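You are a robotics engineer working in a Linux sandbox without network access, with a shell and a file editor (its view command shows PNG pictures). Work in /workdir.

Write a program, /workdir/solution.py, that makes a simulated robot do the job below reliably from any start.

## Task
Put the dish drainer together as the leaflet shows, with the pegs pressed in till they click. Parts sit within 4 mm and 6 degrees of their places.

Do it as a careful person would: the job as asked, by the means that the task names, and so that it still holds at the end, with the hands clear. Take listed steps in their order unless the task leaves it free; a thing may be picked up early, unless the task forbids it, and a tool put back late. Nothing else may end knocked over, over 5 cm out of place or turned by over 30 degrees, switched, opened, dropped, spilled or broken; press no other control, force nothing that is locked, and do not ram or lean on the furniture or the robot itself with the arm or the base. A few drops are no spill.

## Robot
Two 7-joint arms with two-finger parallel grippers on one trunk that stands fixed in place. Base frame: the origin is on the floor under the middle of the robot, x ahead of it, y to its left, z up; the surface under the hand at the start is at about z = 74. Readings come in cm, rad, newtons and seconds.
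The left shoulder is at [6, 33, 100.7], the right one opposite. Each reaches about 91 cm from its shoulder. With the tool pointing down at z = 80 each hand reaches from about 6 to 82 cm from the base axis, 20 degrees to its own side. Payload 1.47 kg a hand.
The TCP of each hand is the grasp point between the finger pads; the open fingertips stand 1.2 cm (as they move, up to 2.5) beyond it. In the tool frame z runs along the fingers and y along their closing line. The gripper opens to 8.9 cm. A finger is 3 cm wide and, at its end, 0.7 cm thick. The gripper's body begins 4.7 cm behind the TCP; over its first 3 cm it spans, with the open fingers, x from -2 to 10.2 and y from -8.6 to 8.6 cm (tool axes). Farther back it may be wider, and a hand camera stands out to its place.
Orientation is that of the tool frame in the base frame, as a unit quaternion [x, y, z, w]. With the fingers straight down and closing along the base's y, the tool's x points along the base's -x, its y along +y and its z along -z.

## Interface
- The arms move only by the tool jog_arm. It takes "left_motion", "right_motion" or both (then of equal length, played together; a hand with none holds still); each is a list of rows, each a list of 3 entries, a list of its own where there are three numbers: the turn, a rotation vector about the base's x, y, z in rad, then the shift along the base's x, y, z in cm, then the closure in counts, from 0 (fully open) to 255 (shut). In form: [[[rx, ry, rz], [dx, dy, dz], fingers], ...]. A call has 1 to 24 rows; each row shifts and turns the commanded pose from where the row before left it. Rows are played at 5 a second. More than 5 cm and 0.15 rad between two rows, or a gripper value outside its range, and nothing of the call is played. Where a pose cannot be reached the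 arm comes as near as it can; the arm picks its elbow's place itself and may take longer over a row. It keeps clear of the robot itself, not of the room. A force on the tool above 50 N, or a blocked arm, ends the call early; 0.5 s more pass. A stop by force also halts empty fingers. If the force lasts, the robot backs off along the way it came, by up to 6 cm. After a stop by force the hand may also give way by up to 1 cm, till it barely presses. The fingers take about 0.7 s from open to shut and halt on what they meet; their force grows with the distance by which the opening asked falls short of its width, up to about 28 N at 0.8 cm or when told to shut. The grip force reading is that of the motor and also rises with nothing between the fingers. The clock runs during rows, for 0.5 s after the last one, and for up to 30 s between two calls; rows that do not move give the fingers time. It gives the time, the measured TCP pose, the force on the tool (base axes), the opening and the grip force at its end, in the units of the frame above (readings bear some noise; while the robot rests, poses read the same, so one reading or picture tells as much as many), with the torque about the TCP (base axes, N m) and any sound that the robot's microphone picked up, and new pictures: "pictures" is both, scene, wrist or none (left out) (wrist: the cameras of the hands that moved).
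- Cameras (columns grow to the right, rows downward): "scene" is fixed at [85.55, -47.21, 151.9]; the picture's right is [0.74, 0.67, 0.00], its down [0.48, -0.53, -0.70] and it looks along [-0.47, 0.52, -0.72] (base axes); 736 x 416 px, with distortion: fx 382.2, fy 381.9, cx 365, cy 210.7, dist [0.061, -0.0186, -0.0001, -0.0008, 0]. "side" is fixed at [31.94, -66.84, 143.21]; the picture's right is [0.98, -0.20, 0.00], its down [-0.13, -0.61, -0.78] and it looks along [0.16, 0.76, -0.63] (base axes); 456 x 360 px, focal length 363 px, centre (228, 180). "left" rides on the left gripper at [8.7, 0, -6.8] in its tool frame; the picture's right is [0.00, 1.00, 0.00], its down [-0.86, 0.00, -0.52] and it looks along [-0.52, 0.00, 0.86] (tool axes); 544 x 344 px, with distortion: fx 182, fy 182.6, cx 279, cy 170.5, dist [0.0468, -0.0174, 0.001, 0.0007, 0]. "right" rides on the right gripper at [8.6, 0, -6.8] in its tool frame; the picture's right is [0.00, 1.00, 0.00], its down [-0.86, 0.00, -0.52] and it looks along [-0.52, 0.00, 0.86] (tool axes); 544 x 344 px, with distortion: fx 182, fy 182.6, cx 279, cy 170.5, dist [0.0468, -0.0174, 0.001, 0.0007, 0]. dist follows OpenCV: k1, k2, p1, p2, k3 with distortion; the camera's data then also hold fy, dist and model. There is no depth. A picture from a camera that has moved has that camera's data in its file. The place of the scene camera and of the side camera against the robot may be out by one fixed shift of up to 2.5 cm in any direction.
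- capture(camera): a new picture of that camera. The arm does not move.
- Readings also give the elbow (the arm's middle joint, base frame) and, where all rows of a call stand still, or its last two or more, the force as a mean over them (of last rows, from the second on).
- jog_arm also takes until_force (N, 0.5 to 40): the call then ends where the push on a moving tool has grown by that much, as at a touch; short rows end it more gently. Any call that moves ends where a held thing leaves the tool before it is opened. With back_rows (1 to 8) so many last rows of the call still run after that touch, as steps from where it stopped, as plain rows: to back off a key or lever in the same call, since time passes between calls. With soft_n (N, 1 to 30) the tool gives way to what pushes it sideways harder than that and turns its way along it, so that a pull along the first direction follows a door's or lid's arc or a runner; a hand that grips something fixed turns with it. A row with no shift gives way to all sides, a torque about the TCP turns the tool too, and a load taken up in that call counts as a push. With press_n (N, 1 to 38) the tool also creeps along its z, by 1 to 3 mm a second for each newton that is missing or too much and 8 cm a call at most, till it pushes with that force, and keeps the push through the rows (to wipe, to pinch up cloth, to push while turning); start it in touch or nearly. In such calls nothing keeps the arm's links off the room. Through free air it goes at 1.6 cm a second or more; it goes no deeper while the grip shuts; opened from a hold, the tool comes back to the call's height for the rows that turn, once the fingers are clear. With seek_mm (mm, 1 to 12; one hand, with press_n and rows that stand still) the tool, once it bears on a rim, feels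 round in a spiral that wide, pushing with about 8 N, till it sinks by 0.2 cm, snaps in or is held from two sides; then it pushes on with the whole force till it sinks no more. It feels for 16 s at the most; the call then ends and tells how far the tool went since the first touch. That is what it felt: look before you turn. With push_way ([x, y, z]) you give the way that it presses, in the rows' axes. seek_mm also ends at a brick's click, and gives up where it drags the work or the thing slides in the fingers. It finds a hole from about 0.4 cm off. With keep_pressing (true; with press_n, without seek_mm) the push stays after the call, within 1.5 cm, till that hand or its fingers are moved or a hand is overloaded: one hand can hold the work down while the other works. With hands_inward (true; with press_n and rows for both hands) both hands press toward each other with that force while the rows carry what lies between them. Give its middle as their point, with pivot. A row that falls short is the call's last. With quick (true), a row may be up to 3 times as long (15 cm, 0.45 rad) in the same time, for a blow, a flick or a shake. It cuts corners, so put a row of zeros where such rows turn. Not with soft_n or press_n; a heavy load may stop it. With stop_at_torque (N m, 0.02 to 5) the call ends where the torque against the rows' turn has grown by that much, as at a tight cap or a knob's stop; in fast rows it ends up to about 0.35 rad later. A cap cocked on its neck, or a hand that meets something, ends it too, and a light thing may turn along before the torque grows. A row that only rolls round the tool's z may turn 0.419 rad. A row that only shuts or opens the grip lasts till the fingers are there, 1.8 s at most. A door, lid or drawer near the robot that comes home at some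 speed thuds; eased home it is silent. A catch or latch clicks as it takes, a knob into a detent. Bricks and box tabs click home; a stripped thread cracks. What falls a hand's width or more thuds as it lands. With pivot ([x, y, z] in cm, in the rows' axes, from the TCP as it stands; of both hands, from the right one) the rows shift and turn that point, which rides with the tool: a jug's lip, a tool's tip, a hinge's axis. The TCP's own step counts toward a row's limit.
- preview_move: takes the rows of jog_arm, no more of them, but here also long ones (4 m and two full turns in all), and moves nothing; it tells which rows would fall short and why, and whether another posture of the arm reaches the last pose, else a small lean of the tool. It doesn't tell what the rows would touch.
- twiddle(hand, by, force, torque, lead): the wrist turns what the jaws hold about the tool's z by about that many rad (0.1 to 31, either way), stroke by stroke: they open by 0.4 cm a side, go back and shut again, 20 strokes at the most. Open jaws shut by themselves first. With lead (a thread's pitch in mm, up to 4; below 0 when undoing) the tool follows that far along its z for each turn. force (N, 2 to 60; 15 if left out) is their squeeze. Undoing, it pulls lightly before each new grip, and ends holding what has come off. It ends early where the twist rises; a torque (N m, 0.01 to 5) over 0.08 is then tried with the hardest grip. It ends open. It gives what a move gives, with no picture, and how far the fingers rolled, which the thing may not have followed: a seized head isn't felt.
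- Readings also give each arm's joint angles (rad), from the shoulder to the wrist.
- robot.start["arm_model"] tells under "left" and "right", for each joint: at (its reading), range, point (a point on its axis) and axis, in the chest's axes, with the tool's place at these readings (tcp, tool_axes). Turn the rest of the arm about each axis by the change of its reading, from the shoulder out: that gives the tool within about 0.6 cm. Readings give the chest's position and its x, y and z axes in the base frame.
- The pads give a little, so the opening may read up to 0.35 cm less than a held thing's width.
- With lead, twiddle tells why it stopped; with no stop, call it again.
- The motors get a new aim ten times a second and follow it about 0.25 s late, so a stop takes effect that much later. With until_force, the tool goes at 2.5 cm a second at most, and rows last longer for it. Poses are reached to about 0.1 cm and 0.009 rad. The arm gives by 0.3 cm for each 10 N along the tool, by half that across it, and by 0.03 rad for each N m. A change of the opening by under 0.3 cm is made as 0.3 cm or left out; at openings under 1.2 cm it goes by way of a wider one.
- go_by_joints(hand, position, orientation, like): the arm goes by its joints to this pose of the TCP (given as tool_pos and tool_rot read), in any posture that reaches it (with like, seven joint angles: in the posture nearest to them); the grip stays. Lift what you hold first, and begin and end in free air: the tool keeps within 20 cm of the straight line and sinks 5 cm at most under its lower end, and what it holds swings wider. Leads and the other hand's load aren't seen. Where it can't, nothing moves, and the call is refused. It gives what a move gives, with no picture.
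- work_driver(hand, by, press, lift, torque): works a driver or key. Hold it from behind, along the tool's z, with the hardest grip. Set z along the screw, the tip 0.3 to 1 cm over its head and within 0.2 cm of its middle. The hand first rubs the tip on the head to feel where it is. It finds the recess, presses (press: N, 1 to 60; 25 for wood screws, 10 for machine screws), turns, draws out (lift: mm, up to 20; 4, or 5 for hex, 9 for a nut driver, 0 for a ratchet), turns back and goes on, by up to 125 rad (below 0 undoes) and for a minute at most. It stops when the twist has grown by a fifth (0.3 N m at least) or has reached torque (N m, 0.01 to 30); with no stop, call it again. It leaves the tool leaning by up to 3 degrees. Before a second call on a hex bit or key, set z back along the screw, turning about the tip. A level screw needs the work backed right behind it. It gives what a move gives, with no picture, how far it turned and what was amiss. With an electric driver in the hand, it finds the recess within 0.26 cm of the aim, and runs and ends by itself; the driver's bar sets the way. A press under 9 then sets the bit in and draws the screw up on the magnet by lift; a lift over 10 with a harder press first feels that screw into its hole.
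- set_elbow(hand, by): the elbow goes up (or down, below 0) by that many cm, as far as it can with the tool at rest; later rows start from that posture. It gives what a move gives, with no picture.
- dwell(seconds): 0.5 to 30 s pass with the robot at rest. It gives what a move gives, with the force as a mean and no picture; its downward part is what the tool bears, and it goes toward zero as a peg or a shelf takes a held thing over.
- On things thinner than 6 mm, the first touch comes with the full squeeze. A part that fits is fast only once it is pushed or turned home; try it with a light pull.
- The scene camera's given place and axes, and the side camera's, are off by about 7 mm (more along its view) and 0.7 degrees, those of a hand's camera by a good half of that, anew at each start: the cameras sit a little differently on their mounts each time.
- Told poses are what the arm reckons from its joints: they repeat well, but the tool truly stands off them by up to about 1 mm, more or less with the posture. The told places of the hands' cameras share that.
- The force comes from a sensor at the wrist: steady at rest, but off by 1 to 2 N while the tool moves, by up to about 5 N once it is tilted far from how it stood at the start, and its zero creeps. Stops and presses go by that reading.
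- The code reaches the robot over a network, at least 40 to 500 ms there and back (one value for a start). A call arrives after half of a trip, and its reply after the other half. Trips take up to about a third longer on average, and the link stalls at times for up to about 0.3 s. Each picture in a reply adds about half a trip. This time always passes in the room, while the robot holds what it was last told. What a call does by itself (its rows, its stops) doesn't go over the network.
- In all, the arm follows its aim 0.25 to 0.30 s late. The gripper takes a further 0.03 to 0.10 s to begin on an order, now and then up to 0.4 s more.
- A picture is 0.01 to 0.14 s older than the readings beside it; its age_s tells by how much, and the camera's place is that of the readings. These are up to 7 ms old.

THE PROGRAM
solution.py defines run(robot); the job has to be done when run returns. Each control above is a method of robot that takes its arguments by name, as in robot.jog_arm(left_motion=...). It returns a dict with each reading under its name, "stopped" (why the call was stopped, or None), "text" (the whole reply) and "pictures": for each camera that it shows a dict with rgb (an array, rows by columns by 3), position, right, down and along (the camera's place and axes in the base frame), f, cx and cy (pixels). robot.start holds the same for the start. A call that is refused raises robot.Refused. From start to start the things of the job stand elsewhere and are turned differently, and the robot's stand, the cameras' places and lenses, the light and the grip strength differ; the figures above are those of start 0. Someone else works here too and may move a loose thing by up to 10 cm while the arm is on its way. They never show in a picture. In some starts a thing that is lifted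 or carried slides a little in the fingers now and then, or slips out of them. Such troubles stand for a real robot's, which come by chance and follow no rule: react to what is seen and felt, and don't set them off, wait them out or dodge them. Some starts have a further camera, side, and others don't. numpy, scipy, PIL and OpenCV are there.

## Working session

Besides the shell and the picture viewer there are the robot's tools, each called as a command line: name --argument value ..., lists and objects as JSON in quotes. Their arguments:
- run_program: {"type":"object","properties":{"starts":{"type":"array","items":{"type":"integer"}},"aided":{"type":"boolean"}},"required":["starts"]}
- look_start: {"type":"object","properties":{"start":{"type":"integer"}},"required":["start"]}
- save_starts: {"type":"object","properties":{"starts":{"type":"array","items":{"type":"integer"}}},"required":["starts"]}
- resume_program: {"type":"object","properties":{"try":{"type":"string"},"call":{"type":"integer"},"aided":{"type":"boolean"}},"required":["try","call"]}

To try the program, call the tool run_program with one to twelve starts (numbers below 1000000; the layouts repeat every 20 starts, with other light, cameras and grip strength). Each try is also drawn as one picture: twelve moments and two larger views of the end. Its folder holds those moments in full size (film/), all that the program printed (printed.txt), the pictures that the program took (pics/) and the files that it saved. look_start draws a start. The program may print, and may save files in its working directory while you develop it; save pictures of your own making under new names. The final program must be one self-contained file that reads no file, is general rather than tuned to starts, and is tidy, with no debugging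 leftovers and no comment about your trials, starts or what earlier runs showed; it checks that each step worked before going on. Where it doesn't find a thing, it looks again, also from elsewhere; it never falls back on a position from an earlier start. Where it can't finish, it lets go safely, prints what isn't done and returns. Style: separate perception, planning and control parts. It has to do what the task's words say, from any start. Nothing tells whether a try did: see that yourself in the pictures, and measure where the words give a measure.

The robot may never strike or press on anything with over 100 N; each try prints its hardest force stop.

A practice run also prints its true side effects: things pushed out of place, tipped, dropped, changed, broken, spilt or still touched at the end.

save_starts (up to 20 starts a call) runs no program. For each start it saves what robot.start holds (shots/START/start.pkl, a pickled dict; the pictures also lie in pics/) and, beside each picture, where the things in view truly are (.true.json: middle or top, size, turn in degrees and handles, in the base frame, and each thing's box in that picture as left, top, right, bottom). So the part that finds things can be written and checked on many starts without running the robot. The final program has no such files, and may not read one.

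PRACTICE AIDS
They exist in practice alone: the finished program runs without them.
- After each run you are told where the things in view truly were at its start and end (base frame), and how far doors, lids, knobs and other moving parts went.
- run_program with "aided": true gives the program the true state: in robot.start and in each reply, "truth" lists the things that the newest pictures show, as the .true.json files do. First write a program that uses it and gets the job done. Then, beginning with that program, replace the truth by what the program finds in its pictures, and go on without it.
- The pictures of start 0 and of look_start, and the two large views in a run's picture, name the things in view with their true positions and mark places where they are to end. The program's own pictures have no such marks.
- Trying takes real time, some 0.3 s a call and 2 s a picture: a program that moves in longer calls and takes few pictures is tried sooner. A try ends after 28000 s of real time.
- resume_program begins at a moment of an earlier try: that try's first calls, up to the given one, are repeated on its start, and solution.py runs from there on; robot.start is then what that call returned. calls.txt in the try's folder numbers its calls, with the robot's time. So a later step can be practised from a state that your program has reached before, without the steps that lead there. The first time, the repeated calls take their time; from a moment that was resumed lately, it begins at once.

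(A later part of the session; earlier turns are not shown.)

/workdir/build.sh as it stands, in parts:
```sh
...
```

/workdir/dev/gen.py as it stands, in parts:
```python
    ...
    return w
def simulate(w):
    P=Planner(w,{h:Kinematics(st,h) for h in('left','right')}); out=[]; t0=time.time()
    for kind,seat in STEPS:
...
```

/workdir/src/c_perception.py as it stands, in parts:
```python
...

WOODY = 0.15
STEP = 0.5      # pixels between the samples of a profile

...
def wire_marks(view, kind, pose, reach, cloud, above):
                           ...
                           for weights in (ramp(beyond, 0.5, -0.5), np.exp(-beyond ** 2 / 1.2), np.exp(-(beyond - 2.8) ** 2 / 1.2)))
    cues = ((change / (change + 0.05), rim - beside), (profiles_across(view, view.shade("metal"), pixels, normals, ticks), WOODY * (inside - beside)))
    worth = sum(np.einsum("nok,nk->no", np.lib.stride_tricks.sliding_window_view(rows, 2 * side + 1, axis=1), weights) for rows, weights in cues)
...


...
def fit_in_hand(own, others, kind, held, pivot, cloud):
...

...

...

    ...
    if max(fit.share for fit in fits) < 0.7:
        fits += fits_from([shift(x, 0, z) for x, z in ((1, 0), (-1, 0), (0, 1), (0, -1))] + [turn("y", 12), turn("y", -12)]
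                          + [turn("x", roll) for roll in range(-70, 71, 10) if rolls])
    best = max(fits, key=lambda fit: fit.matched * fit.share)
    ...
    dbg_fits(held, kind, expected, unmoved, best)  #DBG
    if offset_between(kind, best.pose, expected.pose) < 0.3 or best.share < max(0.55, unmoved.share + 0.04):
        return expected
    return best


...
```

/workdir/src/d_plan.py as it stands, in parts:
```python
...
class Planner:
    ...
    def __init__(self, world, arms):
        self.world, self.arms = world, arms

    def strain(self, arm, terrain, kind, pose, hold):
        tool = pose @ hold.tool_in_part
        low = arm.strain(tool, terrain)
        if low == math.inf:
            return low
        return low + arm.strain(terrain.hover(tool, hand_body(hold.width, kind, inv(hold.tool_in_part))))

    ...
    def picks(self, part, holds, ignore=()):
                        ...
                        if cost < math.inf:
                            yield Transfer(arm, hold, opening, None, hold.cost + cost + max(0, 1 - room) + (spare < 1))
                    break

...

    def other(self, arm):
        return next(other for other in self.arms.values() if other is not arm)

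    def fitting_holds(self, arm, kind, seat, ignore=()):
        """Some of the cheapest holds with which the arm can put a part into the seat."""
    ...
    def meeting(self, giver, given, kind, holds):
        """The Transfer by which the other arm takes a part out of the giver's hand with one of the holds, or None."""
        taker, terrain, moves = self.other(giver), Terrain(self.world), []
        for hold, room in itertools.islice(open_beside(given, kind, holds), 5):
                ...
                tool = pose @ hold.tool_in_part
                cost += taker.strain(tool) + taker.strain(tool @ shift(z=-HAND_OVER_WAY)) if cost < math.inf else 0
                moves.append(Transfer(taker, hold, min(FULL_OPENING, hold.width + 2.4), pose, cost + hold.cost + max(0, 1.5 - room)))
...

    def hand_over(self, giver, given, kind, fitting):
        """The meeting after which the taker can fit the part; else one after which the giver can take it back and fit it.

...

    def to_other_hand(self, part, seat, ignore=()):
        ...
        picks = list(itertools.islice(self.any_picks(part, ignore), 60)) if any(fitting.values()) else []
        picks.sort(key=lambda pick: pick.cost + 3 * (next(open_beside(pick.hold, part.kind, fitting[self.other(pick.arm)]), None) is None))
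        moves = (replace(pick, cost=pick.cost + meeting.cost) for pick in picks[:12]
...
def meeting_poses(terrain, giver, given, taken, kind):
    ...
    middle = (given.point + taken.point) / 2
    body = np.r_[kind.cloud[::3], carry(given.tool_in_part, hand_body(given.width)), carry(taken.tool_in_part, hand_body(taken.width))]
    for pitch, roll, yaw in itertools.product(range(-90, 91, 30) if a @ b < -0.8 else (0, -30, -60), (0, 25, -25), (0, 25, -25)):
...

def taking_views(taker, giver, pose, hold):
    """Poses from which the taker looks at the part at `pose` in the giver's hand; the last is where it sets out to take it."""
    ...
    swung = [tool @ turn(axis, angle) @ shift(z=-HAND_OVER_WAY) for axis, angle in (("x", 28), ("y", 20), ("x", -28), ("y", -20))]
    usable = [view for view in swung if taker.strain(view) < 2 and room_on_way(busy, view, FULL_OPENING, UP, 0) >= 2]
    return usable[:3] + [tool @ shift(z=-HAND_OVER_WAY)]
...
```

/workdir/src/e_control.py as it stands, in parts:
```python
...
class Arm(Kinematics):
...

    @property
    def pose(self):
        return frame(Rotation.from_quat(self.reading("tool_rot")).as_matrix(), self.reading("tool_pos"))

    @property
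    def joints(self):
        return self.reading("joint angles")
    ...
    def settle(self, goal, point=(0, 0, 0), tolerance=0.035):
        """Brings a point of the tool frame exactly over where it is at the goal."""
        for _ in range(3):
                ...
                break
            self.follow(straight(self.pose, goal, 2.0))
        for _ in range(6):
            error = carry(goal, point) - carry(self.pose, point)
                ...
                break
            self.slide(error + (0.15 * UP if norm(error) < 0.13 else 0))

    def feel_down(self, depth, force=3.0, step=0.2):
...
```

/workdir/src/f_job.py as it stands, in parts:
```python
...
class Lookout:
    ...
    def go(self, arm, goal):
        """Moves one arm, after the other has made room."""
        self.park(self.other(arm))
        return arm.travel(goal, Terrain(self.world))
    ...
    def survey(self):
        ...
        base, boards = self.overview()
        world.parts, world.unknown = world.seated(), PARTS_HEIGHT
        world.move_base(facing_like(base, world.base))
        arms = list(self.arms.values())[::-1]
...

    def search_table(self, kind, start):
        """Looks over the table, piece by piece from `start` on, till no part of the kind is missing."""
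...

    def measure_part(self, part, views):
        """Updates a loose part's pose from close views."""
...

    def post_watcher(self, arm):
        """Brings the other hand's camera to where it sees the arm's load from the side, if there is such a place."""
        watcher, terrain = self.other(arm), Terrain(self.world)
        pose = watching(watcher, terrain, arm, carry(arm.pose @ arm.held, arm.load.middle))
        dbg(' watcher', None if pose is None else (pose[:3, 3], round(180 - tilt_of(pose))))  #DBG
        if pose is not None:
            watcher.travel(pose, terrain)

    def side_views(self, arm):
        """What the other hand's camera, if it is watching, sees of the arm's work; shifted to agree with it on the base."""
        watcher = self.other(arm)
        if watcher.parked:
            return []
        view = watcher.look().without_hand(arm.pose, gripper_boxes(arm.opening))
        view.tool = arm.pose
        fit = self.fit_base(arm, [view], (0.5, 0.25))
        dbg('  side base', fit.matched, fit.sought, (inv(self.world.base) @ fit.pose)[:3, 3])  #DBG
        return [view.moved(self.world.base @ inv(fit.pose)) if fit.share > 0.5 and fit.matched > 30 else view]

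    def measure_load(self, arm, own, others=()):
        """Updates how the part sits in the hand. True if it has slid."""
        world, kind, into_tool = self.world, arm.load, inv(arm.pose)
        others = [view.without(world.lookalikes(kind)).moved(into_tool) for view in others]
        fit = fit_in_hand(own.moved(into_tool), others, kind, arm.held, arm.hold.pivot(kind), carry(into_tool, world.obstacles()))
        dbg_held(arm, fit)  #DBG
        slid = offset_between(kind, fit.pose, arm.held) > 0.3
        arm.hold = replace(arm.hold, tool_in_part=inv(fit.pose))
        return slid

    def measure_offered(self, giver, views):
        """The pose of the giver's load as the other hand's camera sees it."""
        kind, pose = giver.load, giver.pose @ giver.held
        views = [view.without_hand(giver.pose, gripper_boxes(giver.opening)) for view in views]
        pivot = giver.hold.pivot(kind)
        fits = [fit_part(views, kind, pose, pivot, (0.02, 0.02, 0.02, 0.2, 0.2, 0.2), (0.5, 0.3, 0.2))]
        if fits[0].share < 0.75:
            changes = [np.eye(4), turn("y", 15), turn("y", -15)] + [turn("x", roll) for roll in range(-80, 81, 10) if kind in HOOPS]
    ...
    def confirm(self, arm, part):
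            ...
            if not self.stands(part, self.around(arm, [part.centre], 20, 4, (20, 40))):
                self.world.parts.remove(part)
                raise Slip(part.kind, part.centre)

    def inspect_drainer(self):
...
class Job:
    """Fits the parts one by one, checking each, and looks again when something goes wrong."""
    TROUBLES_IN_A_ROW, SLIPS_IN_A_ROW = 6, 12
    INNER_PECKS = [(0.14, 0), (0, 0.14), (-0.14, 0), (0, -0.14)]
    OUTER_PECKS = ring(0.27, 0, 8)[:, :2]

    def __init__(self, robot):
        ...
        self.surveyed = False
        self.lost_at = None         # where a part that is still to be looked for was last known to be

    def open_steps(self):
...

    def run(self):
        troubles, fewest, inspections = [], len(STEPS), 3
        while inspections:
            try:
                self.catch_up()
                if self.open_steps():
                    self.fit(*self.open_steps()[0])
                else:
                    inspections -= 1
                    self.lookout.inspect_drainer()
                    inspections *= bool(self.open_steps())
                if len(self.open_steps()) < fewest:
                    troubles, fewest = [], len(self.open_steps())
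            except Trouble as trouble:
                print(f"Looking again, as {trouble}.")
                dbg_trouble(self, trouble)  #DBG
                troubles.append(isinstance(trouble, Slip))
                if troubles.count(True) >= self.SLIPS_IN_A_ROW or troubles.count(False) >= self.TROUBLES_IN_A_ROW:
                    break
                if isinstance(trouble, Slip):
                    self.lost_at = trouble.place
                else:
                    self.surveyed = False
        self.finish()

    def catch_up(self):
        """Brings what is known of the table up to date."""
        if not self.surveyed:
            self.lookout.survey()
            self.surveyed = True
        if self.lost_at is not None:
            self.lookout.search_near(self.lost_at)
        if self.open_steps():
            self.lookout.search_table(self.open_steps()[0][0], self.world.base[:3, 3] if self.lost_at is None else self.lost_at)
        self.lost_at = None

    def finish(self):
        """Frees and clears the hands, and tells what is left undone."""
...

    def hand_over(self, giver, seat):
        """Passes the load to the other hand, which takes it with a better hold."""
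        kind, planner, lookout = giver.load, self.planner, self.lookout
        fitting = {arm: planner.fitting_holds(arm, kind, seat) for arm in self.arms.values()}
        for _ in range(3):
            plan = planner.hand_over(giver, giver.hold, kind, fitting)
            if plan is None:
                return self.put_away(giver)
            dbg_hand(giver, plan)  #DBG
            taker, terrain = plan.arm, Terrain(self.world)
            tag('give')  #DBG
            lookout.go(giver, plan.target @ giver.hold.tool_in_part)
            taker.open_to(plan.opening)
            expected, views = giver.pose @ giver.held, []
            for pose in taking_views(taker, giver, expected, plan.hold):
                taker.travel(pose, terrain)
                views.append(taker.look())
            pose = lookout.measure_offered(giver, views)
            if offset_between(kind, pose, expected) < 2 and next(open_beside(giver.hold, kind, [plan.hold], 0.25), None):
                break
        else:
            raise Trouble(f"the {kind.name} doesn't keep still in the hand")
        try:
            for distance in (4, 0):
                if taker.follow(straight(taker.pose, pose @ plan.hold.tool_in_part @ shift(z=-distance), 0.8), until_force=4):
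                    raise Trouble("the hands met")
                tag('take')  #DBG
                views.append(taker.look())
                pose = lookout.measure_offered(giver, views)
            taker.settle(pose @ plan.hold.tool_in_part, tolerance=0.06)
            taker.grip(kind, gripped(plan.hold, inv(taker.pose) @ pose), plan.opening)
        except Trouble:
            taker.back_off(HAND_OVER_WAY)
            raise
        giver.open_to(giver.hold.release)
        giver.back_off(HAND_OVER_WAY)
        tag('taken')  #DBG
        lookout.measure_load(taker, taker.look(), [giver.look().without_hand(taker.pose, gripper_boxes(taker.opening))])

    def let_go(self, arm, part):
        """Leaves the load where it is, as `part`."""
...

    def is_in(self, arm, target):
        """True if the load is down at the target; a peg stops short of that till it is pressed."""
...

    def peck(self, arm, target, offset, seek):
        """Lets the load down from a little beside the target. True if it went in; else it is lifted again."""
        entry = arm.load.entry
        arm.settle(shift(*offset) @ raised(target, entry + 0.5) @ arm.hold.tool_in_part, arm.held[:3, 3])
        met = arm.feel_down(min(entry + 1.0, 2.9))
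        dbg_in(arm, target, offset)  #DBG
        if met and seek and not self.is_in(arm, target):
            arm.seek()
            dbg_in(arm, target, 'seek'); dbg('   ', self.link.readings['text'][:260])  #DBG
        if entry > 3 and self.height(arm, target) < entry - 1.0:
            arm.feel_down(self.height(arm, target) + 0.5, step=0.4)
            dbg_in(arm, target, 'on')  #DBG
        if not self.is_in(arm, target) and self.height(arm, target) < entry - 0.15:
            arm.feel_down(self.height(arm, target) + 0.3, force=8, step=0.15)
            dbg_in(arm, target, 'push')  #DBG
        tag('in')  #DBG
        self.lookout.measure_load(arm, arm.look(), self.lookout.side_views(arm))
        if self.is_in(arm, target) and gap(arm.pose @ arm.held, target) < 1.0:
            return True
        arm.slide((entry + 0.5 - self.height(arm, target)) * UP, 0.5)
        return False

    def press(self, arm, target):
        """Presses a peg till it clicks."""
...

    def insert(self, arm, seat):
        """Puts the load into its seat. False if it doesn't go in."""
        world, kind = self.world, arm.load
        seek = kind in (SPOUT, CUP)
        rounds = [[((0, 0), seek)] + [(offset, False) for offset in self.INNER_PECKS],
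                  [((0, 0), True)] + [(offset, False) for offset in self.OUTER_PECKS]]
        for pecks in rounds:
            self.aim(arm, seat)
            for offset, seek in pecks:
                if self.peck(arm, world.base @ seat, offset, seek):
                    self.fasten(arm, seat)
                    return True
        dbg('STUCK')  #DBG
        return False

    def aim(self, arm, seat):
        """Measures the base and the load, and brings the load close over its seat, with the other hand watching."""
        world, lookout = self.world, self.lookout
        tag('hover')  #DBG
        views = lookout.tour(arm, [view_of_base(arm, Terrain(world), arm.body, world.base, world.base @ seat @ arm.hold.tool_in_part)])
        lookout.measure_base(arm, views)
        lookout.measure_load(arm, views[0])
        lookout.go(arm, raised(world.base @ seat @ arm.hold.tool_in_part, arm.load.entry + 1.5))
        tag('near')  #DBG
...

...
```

View /tmp/a.png

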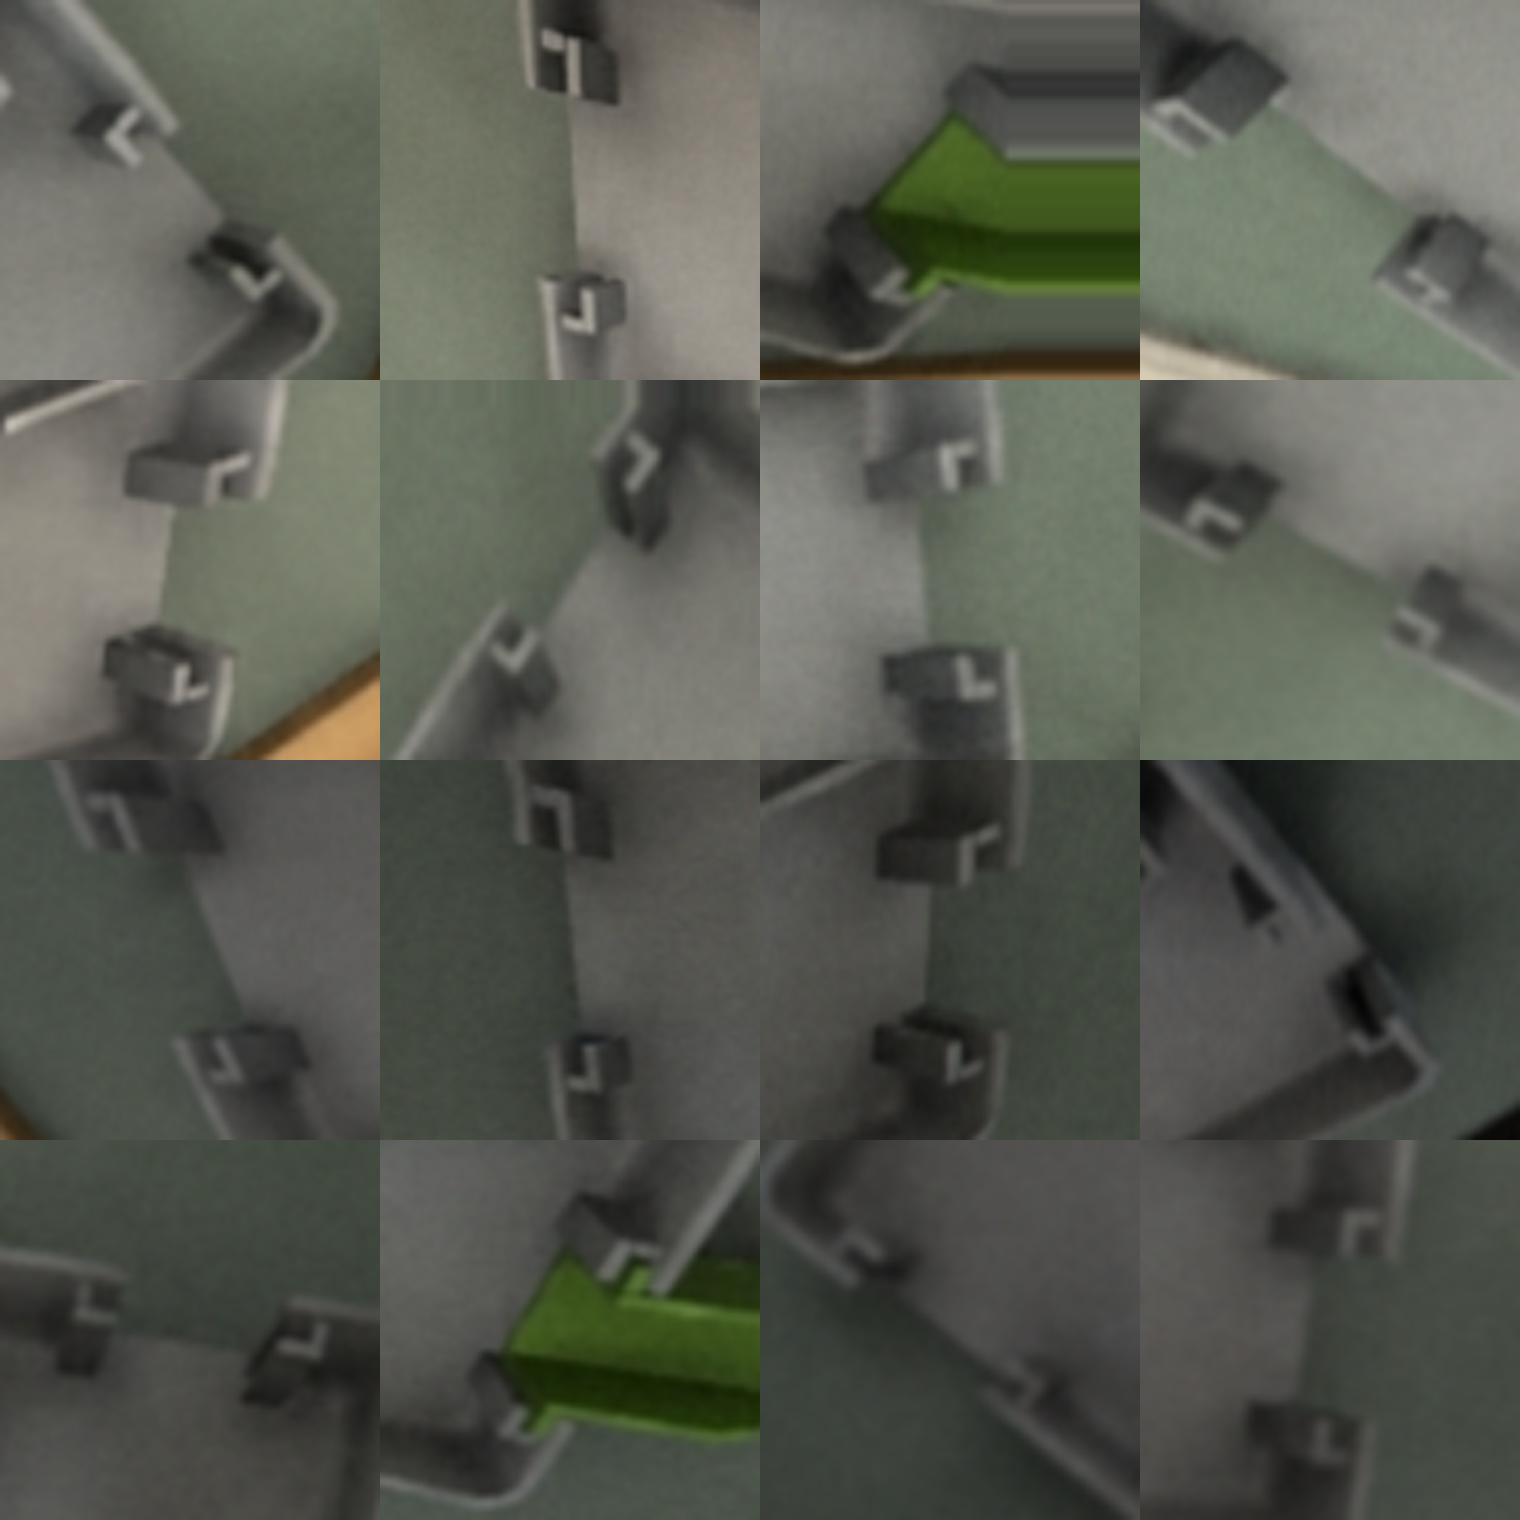

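```bash
cd /workdir; export OMP_NUM_THREADS=1; PYTHONPATH=dev python3 - <<'E'
from ed import *
with F('c_') as f:
    f.sub("WOODY = 0.15\n","").sub("WOODY * (inside","0.15 * (inside")
    f.sub('''[turn("y", 12), turn("y", -12)]
                          + [turn("x", roll)''','''[turn("y", pitch) for pitch in (12, -12, 24, -24)]
                          + [turn("x", roll)''')
    f.sub('''    if offset_between(kind, best.pose, expected.pose) < 0.3 or best.share < max(0.55, unmoved.share + 0.04):
        return expected
    return best
''','''    clearly_better = best.share > max(0.55, unmoved.share + 0.13) and best.matched > unmoved.matched + 4
    return best if clearly_better and offset_between(kind, best.pose, expected.pose) > 0.2 else expected
''')
with F('d_') as f:
    f.sub('''        self.world, self.arms = world, arms

    def strain(''','''        self.world, self.arms = world, arms
        self.setbacks, self.random = 0, np.random.default_rng(0)

    def whim(self):
        """A random cost that grows with each setback, so that a plan that has failed isn't just repeated."""
        return self.setbacks * self.random.random()

    def strain(''')
    f.sub("hold.cost + cost + max(0, 1 - room) + (spare < 1))","hold.cost + cost + max(0, 1 - room) + (spare < 1) + self.whim())")
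    f.sub("cost += taker.strain(tool) + taker.strain(tool @ shift(z=-HAND_OVER_WAY)) if cost < math.inf else 0",
          "cost += taker.strain(tool) + taker.strain(tool @ shift(z=-HAND_OVER_WAY)) + self.whim() if cost < math.inf else 0")
    f.sub("carry(taken.tool_in_part, hand_body(taken.width))]","carry(taken.tool_in_part, hand_body(taken.width)),\n                 carry(taken.tool_in_part @ shift(z=-HAND_OVER_WAY), WRIST_SWEEP)]")
    f.sub("def taking_views(taker, giver, pose, hold):","def taking_views(taker, giver, terrain, pose, hold):")
    f.sub("if taker.strain(view) < 2 and room_on_way(busy, view, FULL_OPENING, UP, 0) >= 2]","if taker.strain(view) < 2 and terrain.lift(view, taker.body) == 0\n              and room_on_way(busy, view, FULL_OPENING, UP, 0) >= 2]")
with F('f_') as f:
    f.sub('''        self.world, self.arms = world, arms

    def other(self, arm):
        return next(other for other in self.arms.values() if other is not arm)

''','''        self.world, self.arms = world, arms
        self.hints = []             # places where missing parts were last known to be
        self.disagreement = None    # between the working hand's and the watching hand's camera on where the base is

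''')
    f.sub("self.park(self.other(arm))","self.park(arm.other)")
    f.sub('''        world.parts, world.unknown = world.seated(), PARTS_HEIGHT
''','''        self.hints += [part.centre for part in world.parts if part.seat is None and not part.in_holder]
        world.parts, world.unknown = world.seated(), PARTS_HEIGHT
''')
    f.between("    def search_table(","    def measure_part(",'''    def search(self, needed):
        """Looks for missing parts at the hinted places; then over the table, piece by piece, till none of the needed kind is missing."""
        start = (self.hints or [self.world.base[:3, 3]])[-1]
        while self.hints and self.missing():
            self.search_near(self.hints.pop())
        self.hints = []
        for spot in sorted(grid((38, 60), range(-60, 61, 24)), key=lambda spot: norm(spot - start[:2])):
            if needed in self.missing():
                self.search_near(spot, 30 if abs(spot[1]) < 50 else 38)

''')
    f.between("    def post_watcher(","    def measure_offered(",'''    def post_watcher(self, arm):
        """Brings the other hand's camera to where it sees the arm's load from the side, if there is such a place."""
        terrain, self.disagreement = Terrain(self.world), None
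        pose = watching(arm.other, terrain, arm, carry(arm.pose @ arm.held, arm.load.middle))
        dbg(' watcher', None if pose is None else (pose[:3, 3], round(180 - tilt_of(pose))))  #DBG
        if pose is not None:
            arm.other.travel(pose, terrain)

    def side_views(self, arm):
        """What the other hand's camera sees of the arm's work, if it is watching. It also notices if the base has been pushed."""
        world = self.world
        if arm.other.parked:
            return []
        view = arm.other.look().without_hand(arm.pose, gripper_boxes(arm.opening))
        view.tool = arm.pose
        if self.disagreement is not None:
            view = view.moved(self.disagreement)
        fit = self.fit_base(arm, [view])
        dbg('  side base', fit.matched, fit.sought, (inv(world.base) @ fit.pose)[:3, 3], dbg_base(fit.pose))  #DBG
        if fit.share > 0.5 and fit.matched > 30:
            if self.disagreement is None:
                self.disagreement = world.base @ inv(fit.pose)
                return [view.moved(self.disagreement)]
            if norm(carry(fit.pose, BORES) - carry(world.base, BORES), axis=1).max() > 0.15:
                world.move_base(fit.pose)
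        return [view]

    def measure_load(self, arm, own, others=()):
        """Updates how the part sits in the hand."""
        world, kind, into_tool = self.world, arm.load, inv(arm.pose)
        others = [view.without(world.lookalikes(kind)).moved(into_tool) for view in others]
        fit = fit_in_hand(own.moved(into_tool), others, kind, arm.held, arm.hold.pivot(kind), carry(into_tool, world.obstacles()))
        dbg_held(arm, fit)  #DBG
        arm.hold = replace(arm.hold, tool_in_part=inv(fit.pose))

''')
    f.sub("    TROUBLES_IN_A_ROW, SLIPS_IN_A_ROW = 6, 12\n    INNER_PECKS = [(0.14, 0), (0, 0.14), (-0.14, 0), (0, -0.14)]\n    OUTER_PECKS = ring(0.27, 0, 8)[:, :2]\n",
          "    TROUBLES_IN_A_ROW, SLIPS_IN_A_ROW = 8, 20\n    INNER_PECKS = ring(0.15, 0, 8)[[0, 4, 2, 6, 1, 5, 3, 7], :2]\n    OUTER_PECKS = ring(0.28, 0, 8)[:, :2]\n")
    f.sub("        self.lost_at = None         # where a part that is still to be looked for was last known to be\n","")
    f.between("    def run(self):","    def finish(",'''    def run(self):
        slips, fewest, inspections = 0, len(STEPS), 3
        while inspections and slips < self.SLIPS_IN_A_ROW and self.planner.setbacks < self.TROUBLES_IN_A_ROW:
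            try:
                self.catch_up()
                if self.open_steps():
                    self.fit(*self.open_steps()[0])
                else:
                    inspections -= 1
                    self.lookout.inspect_drainer()
                    inspections *= bool(self.open_steps())
                if len(self.open_steps()) < fewest:
                    slips, fewest, self.planner.setbacks = 0, len(self.open_steps()), 0
            except Slip as slip:
                print(f"Searching, as {slip}.")
                dbg_trouble(self, slip)  #DBG
                self.lookout.hints.append(slip.place)
                slips += 1
            except Trouble as trouble:
                print(f"Looking again, as {trouble}.")
                dbg_trouble(self, trouble)  #DBG
                self.surveyed = False
                self.planner.setbacks += 1
        self.finish()

    def catch_up(self):
        """Brings what is known of the table up to date."""
        if not self.surveyed:
            self.lookout.survey()
            self.surveyed = True
        if self.open_steps():
            self.lookout.search(self.open_steps()[0][0])

''')
    f.between("    def hand_over(","    def let_go(",'''    def hand_over(self, giver, seat):
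        """Passes the load to the other hand, which takes it with a better hold; puts it down if that can't be done."""
        kind, planner = giver.load, self.planner
        fitting = {arm: planner.fitting_holds(arm, kind, seat) for arm in self.arms.values()}
        for _ in range(4):
            plan = planner.hand_over(giver, giver.hold, kind, fitting)
            if plan is None:
                break
            dbg_hand(giver, plan)  #DBG
            try:
                return self.pass_on(giver, plan)
            except Slip:
                raise
            except Trouble as trouble:
                print(f"Offering it anew, as {trouble}.")
                dbg_trouble(self, trouble)  #DBG
                planner.setbacks += 0.5
        self.put_away(giver)

    def pass_on(self, giver, plan):
        kind, taker, hold, lookout, terrain = giver.load, plan.arm, plan.hold, self.lookout, Terrain(self.world)
        tag('give')  #DBG
        lookout.go(giver, plan.target @ giver.hold.tool_in_part)
        taker.open_to(plan.opening)
        expected, views = giver.pose @ giver.held, []
        for pose in taking_views(taker, giver, terrain, expected, hold):
            taker.travel(pose, terrain)
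            views.append(taker.look())
        pose = lookout.measure_offered(giver, views)
        if offset_between(kind, pose, expected) > 2 or next(open_beside(giver.hold, kind, [hold], 0.25), None) is None:
            raise Trouble(f"the {kind.name} has shifted in the {giver.hand} hand")
        try:
            for distance in (4, 0):
                if taker.follow(straight(taker.pose, pose @ hold.tool_in_part @ shift(z=-distance), 0.8), until_force=4):
                    raise Trouble("the hands met")
                tag('take')  #DBG
                views.append(taker.look())
                pose = lookout.measure_offered(giver, views)
            taker.settle(pose @ hold.tool_in_part, tolerance=0.06)
            taker.grip(kind, gripped(hold, inv(taker.pose) @ pose), plan.opening)
        except Trouble:
            taker.back_off(HAND_OVER_WAY)
            raise
        giver.open_to(giver.hold.release)
        giver.back_off(HAND_OVER_WAY)
        tag('taken')  #DBG
        lookout.measure_load(taker, taker.look(), [giver.look().without_hand(taker.pose, gripper_boxes(taker.opening))])

''')
    f.sub('''            self.world.parts.remove(part)
            self.lookout.search_near(part.centre)
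''','''            self.world.parts.remove(part)
            self.lookout.search_near(part.centre)
''')
    f.between("    def is_in(","    def press(",'''    def peck(self, arm, target, offset, seek):
        """Lets the load down from a little beside the target. True if it went in."""
        kind = arm.load
        arm.settle(shift(*offset) @ raised(target, kind.entry + 0.5) @ arm.hold.tool_in_part, arm.held[:3, 3])
        arm.feel_down(min(kind.entry + 1.0, 2.9))
        dbg_in(arm, target, offset)  #DBG
        if seek and self.height(arm, target) > kind.entry - 0.6:
            arm.seek()
            dbg_in(arm, target, 'seek')  #DBG
        if kind is DIVIDER and self.height(arm, target) < kind.entry - 1.0:
            arm.feel_down(self.height(arm, target) + 0.5, step=0.4)
            dbg_in(arm, target, 'on')  #DBG
        touch = self.height(arm, target)
        if 0.2 < touch < kind.entry + {PEG: 0.3, SPOUT: -0.8}.get(kind, -0.15):
            arm.feel_down(touch + 0.3, force=8, step=0.15)
            dbg_in(arm, target, 'push')  #DBG
        if kind is PEG:     # it stops short of the target till it is pressed
            return self.height(arm, target) < max(0.8, touch - 0.45)
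        return self.height(arm, target) < 0.55

''')
    f.between("    def insert(","    def fasten(",'''    def insert(self, arm, seat):
        """Puts the load into its seat. False if it doesn't go in."""
        world, lookout = self.world, self.lookout
        rounds = [[((0, 0), arm.load is CUP)] + [(offset, False) for offset in self.INNER_PECKS],
                  [((0, 0), True)] + [(offset, False) for offset in self.OUTER_PECKS]]
        for pecks in rounds:
            self.aim(arm, seat)
            for offset, seek in pecks:
                if self.peck(arm, world.base @ seat, offset, seek):
                    self.fasten(arm, seat)
                    return True
                arm.slide((showing_height(arm.load) - self.height(arm, world.base @ seat)) * UP, 0.7)
                tag('near')  #DBG
                lookout.measure_load(arm, arm.look(), lookout.side_views(arm))
        dbg('STUCK')  #DBG
        return False

    def aim(self, arm, seat):
        """Measures the base and the load, and brings the load close over its seat, with the other hand watching."""
        world, lookout = self.world, self.lookout
        tag('hover')  #DBG
        views = lookout.tour(arm, [view_of_base(arm, Terrain(world), arm.body, world.base, world.base @ seat @ arm.hold.tool_in_part)])
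        lookout.measure_base(arm, views)
        lookout.measure_load(arm, views[0])
        lookout.go(arm, raised(world.base @ seat @ arm.hold.tool_in_part, showing_height(arm.load)))
        tag('near')  #DBG
        lookout.post_watcher(arm)
        views.append(arm.look())
        lookout.measure_base(arm, views)
        lookout.measure_load(arm, views[1], lookout.side_views(arm))

''')
with F('d_') as f:
    f.sub('''def taking_views(''','''def showing_height(kind):
    """How high over its seat a part is held to be measured; a low hoop has to show above the tall ones."""
    return 8.0 if kind is LOW_HOOP else kind.entry + 1.5


def taking_views(''')
    f.sub('''    def other(self, arm):
        return next(other for other in self.arms.values() if other is not arm)

''','')
    f.sub("self.other(giver)","giver.other",0).sub("self.other(pick.arm)","pick.arm.other")
with F('e_') as f:
    f.sub('''    @property
    def pose(self):''','''    @property
    def other(self):
        return next(arm for arm in self.link.arms if arm is not self)

    @property
    def pose(self):''')
s=open('dev/gen.py').read()
s=s.replace("P=Planner(w,{h:Kinematics(st,h) for h in('left','right')});","P=planner(w);").replace("def simulate(w):","def planner(w):\n    a={h:Kinematics(st,h) for h in('left','right')}; a['left'].other=a['right']; a['right'].other=a['left']; return Planner(w,a)\ndef simulate(w):")
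open('dev/gen.py','w').write(s)
E
grep -n "self.other\|lost_at\|is_in\|search_table" src/*.py; sed -n '/def settle/,/def feel_down/p' src/e_control.py >/dev/null; ./build.sh
```

```text
2481 solution.py
```

```bash
cd /workdir; export OMP_NUM_THREADS=1; PYTHONPATH=dev python3 - <<'E'
from ed import *
with F('e_') as f:
    f.sub('''        """Brings a point of the tool frame exactly over where it is at the goal."""''','''        """Brings a point of the tool frame exactly over where it is at the goal. False if something is in the way."""''')
    f.sub('''            self.follow(straight(self.pose, goal, 2.0))
''','''            if self.follow(straight(self.pose, goal, 0.8), until_force=5):
                return False
''')
    f.sub('''            self.slide(error + (0.15 * UP if norm(error) < 0.13 else 0))
''','''            if self.slide(error + (0.15 * UP if norm(error) < 0.13 else 0), until_force=5):
                return False
        return True
''')
with F('f_') as f:
    f.sub('''        arm.settle(shift(*offset) @ raised(target, kind.entry + 0.5) @ arm.hold.tool_in_part, arm.held[:3, 3])
''','''        if not arm.settle(shift(*offset) @ raised(target, kind.entry + 0.5) @ arm.hold.tool_in_part, arm.held[:3, 3]):
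            return False
''')
E
./build.sh; cat > dev/lg.sh <<'E'
#!/bin/bash
# usage: lg.sh RUN START  -- condensed log
cut -c1-${W:-200} /workdir/runs/$(printf %03d $1)_start$2/log.txt | grep -E "${3:-==|TROUBLE|STOP|HEARD|MOVED|BAD|STUCK|UNSEAT|short|END|WORLD|anyhow|offered|floor|way out|Error|line}"
E
chmod +x dev/lg.sh
```

```text
2485 solution.py
```

run_program --starts '[6,8]' --aided true

```text
start 6: the program ran to its end; ended at 1622 s after 1042 calls; force stops 0; side effects: none; picture: runs/014_start6/film.png
truly, at the start (base frame, cm): drainer base middle [51.3, -9.1, 75.6], turned -34.0 degrees; tall hoop middle [63.0, 34.0, 79.8], turned -93.0 degrees; tall hoop middle [62.1, 19.0, 79.8], turned -93.0 degrees; tall hoop middle [47.4, 27.4, 79.8], turned -93.0 degrees; tall hoop middle [46.9, 19.9, 79.8], turned -93.0 degrees; low hoop middle [62.5, 26.5, 78.1], turned -93.0 degrees; low hoop middle [47.8, 34.9, 78.1], turned -93.0 degrees; cutlery cup middle [47.8, -32.6, 79.6], turned 93.0 degrees; cup divider middle [42.4, -46.7, 80.5], turned -92.0 degrees; drain spout middle [57.4, -50.7, 76.0], turned -23.0 degrees; glass peg middle [63.8, -34.0, 80.8], turned 88.0 degrees; glass peg middle [63.6, -40.5, 80.8], turned 88.0 degrees; glass peg middle [63.4, -47.0, 80.8], turned 88.0 degrees; cutlery cup board middle [52.5, -41.6, 75.7], turned -92.0 degrees; hoop board middle [54.9, 27.0, 75.6], turned -93.0 degrees; leaflet middle [83.6, -9.4, 87.3], turned -85.0 degrees
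truly, at the end (base frame, cm): drainer base middle [51.3, -9.1, 75.6], turned -34.0 degrees; tall hoop middle [50.8, -5.1, 79.8], turned 146.0 degrees; tall hoop middle [47.8, -3.1, 79.8], turned -34.0 degrees; tall hoop middle [44.8, -1.1, 79.8], turned -34.0 degrees; tall hoop middle [41.9, 1.0, 79.8], turned -34.0 degrees; low hoop middle [56.8, -9.1, 78.1], turned 146.0 degrees; low hoop middle [53.8, -7.1, 78.1], turned 146.0 degrees; cutlery cup middle [63.1, -11.9, 79.6], turned 146.0 degrees; cup divider middle [63.1, -12.0, 80.9], turned -34.0 degrees; drain spout middle [63.1, -23.6, 75.9], turned -34.0 degrees; glass peg middle [37.6, -8.7, 81.0], turned 57.0 degrees; glass peg middle [44.7, -13.5, 81.0], turned 56.0 degrees; glass peg middle [51.7, -18.3, 81.0], turned 56.0 degrees
truly, parts that move: pizza box right front ear turns from 90 (shut) to 0 (open) degrees: -0 at the start, -0 to -0 on the way, -0 at the end
Searching, as the tall hoop slipped out of the fingers.
Searching, as the tall hoop slipped out of the fingers.
Looking again, as the tall hoop wasn't found.
Searching, as the low hoop slipped out of the fingers.
Searching, as the cup slipped out of the fingers.
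All parts are fitted.

start 8: the program ran to its end; ended at 1065 s after 658 calls; force stops 0; side effects: none; picture: runs/014_start8/film.png
truly, at the start (base frame, cm): drainer base middle [50.8, 12.5, 75.6], turned -87.0 degrees; tall hoop middle [57.2, 54.1, 79.8], turned -80.0 degrees; tall hoop middle [59.8, 39.3, 79.8], turned -80.0 degrees; tall hoop middle [43.5, 44.0, 79.8], turned -80.0 degrees; tall hoop middle [44.9, 36.6, 79.8], turned -80.0 degrees; low hoop middle [58.5, 46.7, 78.1], turned -80.0 degrees; low hoop middle [42.2, 51.4, 78.1], turned -80.0 degrees; cutlery cup middle [49.1, -9.4, 79.4], turned -24.0 degrees; cup divider middle [41.5, -29.0, 80.5], turned -90.0 degrees; drain spout middle [53.4, -32.3, 76.0], turned -127.0 degrees; glass peg middle [62.5, -15.5, 80.8], turned 90.0 degrees; glass peg middle [62.5, -22.0, 80.8], turned 90.0 degrees; glass peg middle [62.5, -28.5, 80.8], turned 90.0 degrees; cutlery cup board middle [51.5, -23.5, 75.7], turned -90.0 degrees; hoop board middle [51.0, 45.4, 75.6], turned -80.0 degrees
truly, at the end (base frame, cm): drainer base middle [50.7, 12.5, 75.6], turned -88.0 degrees; tall hoop middle [53.6, 15.0, 79.8], turned -88.0 degrees; tall hoop middle [53.5, 19.3, 79.8], turned -88.0 degrees; tall hoop middle [53.3, 22.9, 79.8], turned -88.0 degrees; tall hoop middle [53.2, 26.1, 79.8], turned -87.0 degrees; low hoop middle [53.9, 8.2, 78.1], turned -87.0 degrees; low hoop middle [53.7, 11.8, 78.1], turned -87.0 degrees; cutlery cup middle [55.3, 1.6, 79.6], turned -87.0 degrees; cup divider middle [55.3, 1.5, 80.9], turned -87.0 degrees; drain spout middle [46.1, -5.6, 75.9], turned -88.0 degrees; glass peg middle [42.8, 23.7, 81.0], turned 93.0 degrees; glass peg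 middle [43.2, 15.2, 81.0], turned 52.0 degrees; glass peg middle [43.5, 6.8, 81.0], turned 77.0 degrees; hoop board middle [51.0, 45.4, 75.6], turned -80.0 degrees
Looking again, as the cup isn't where it was.
All parts are fitted.
```

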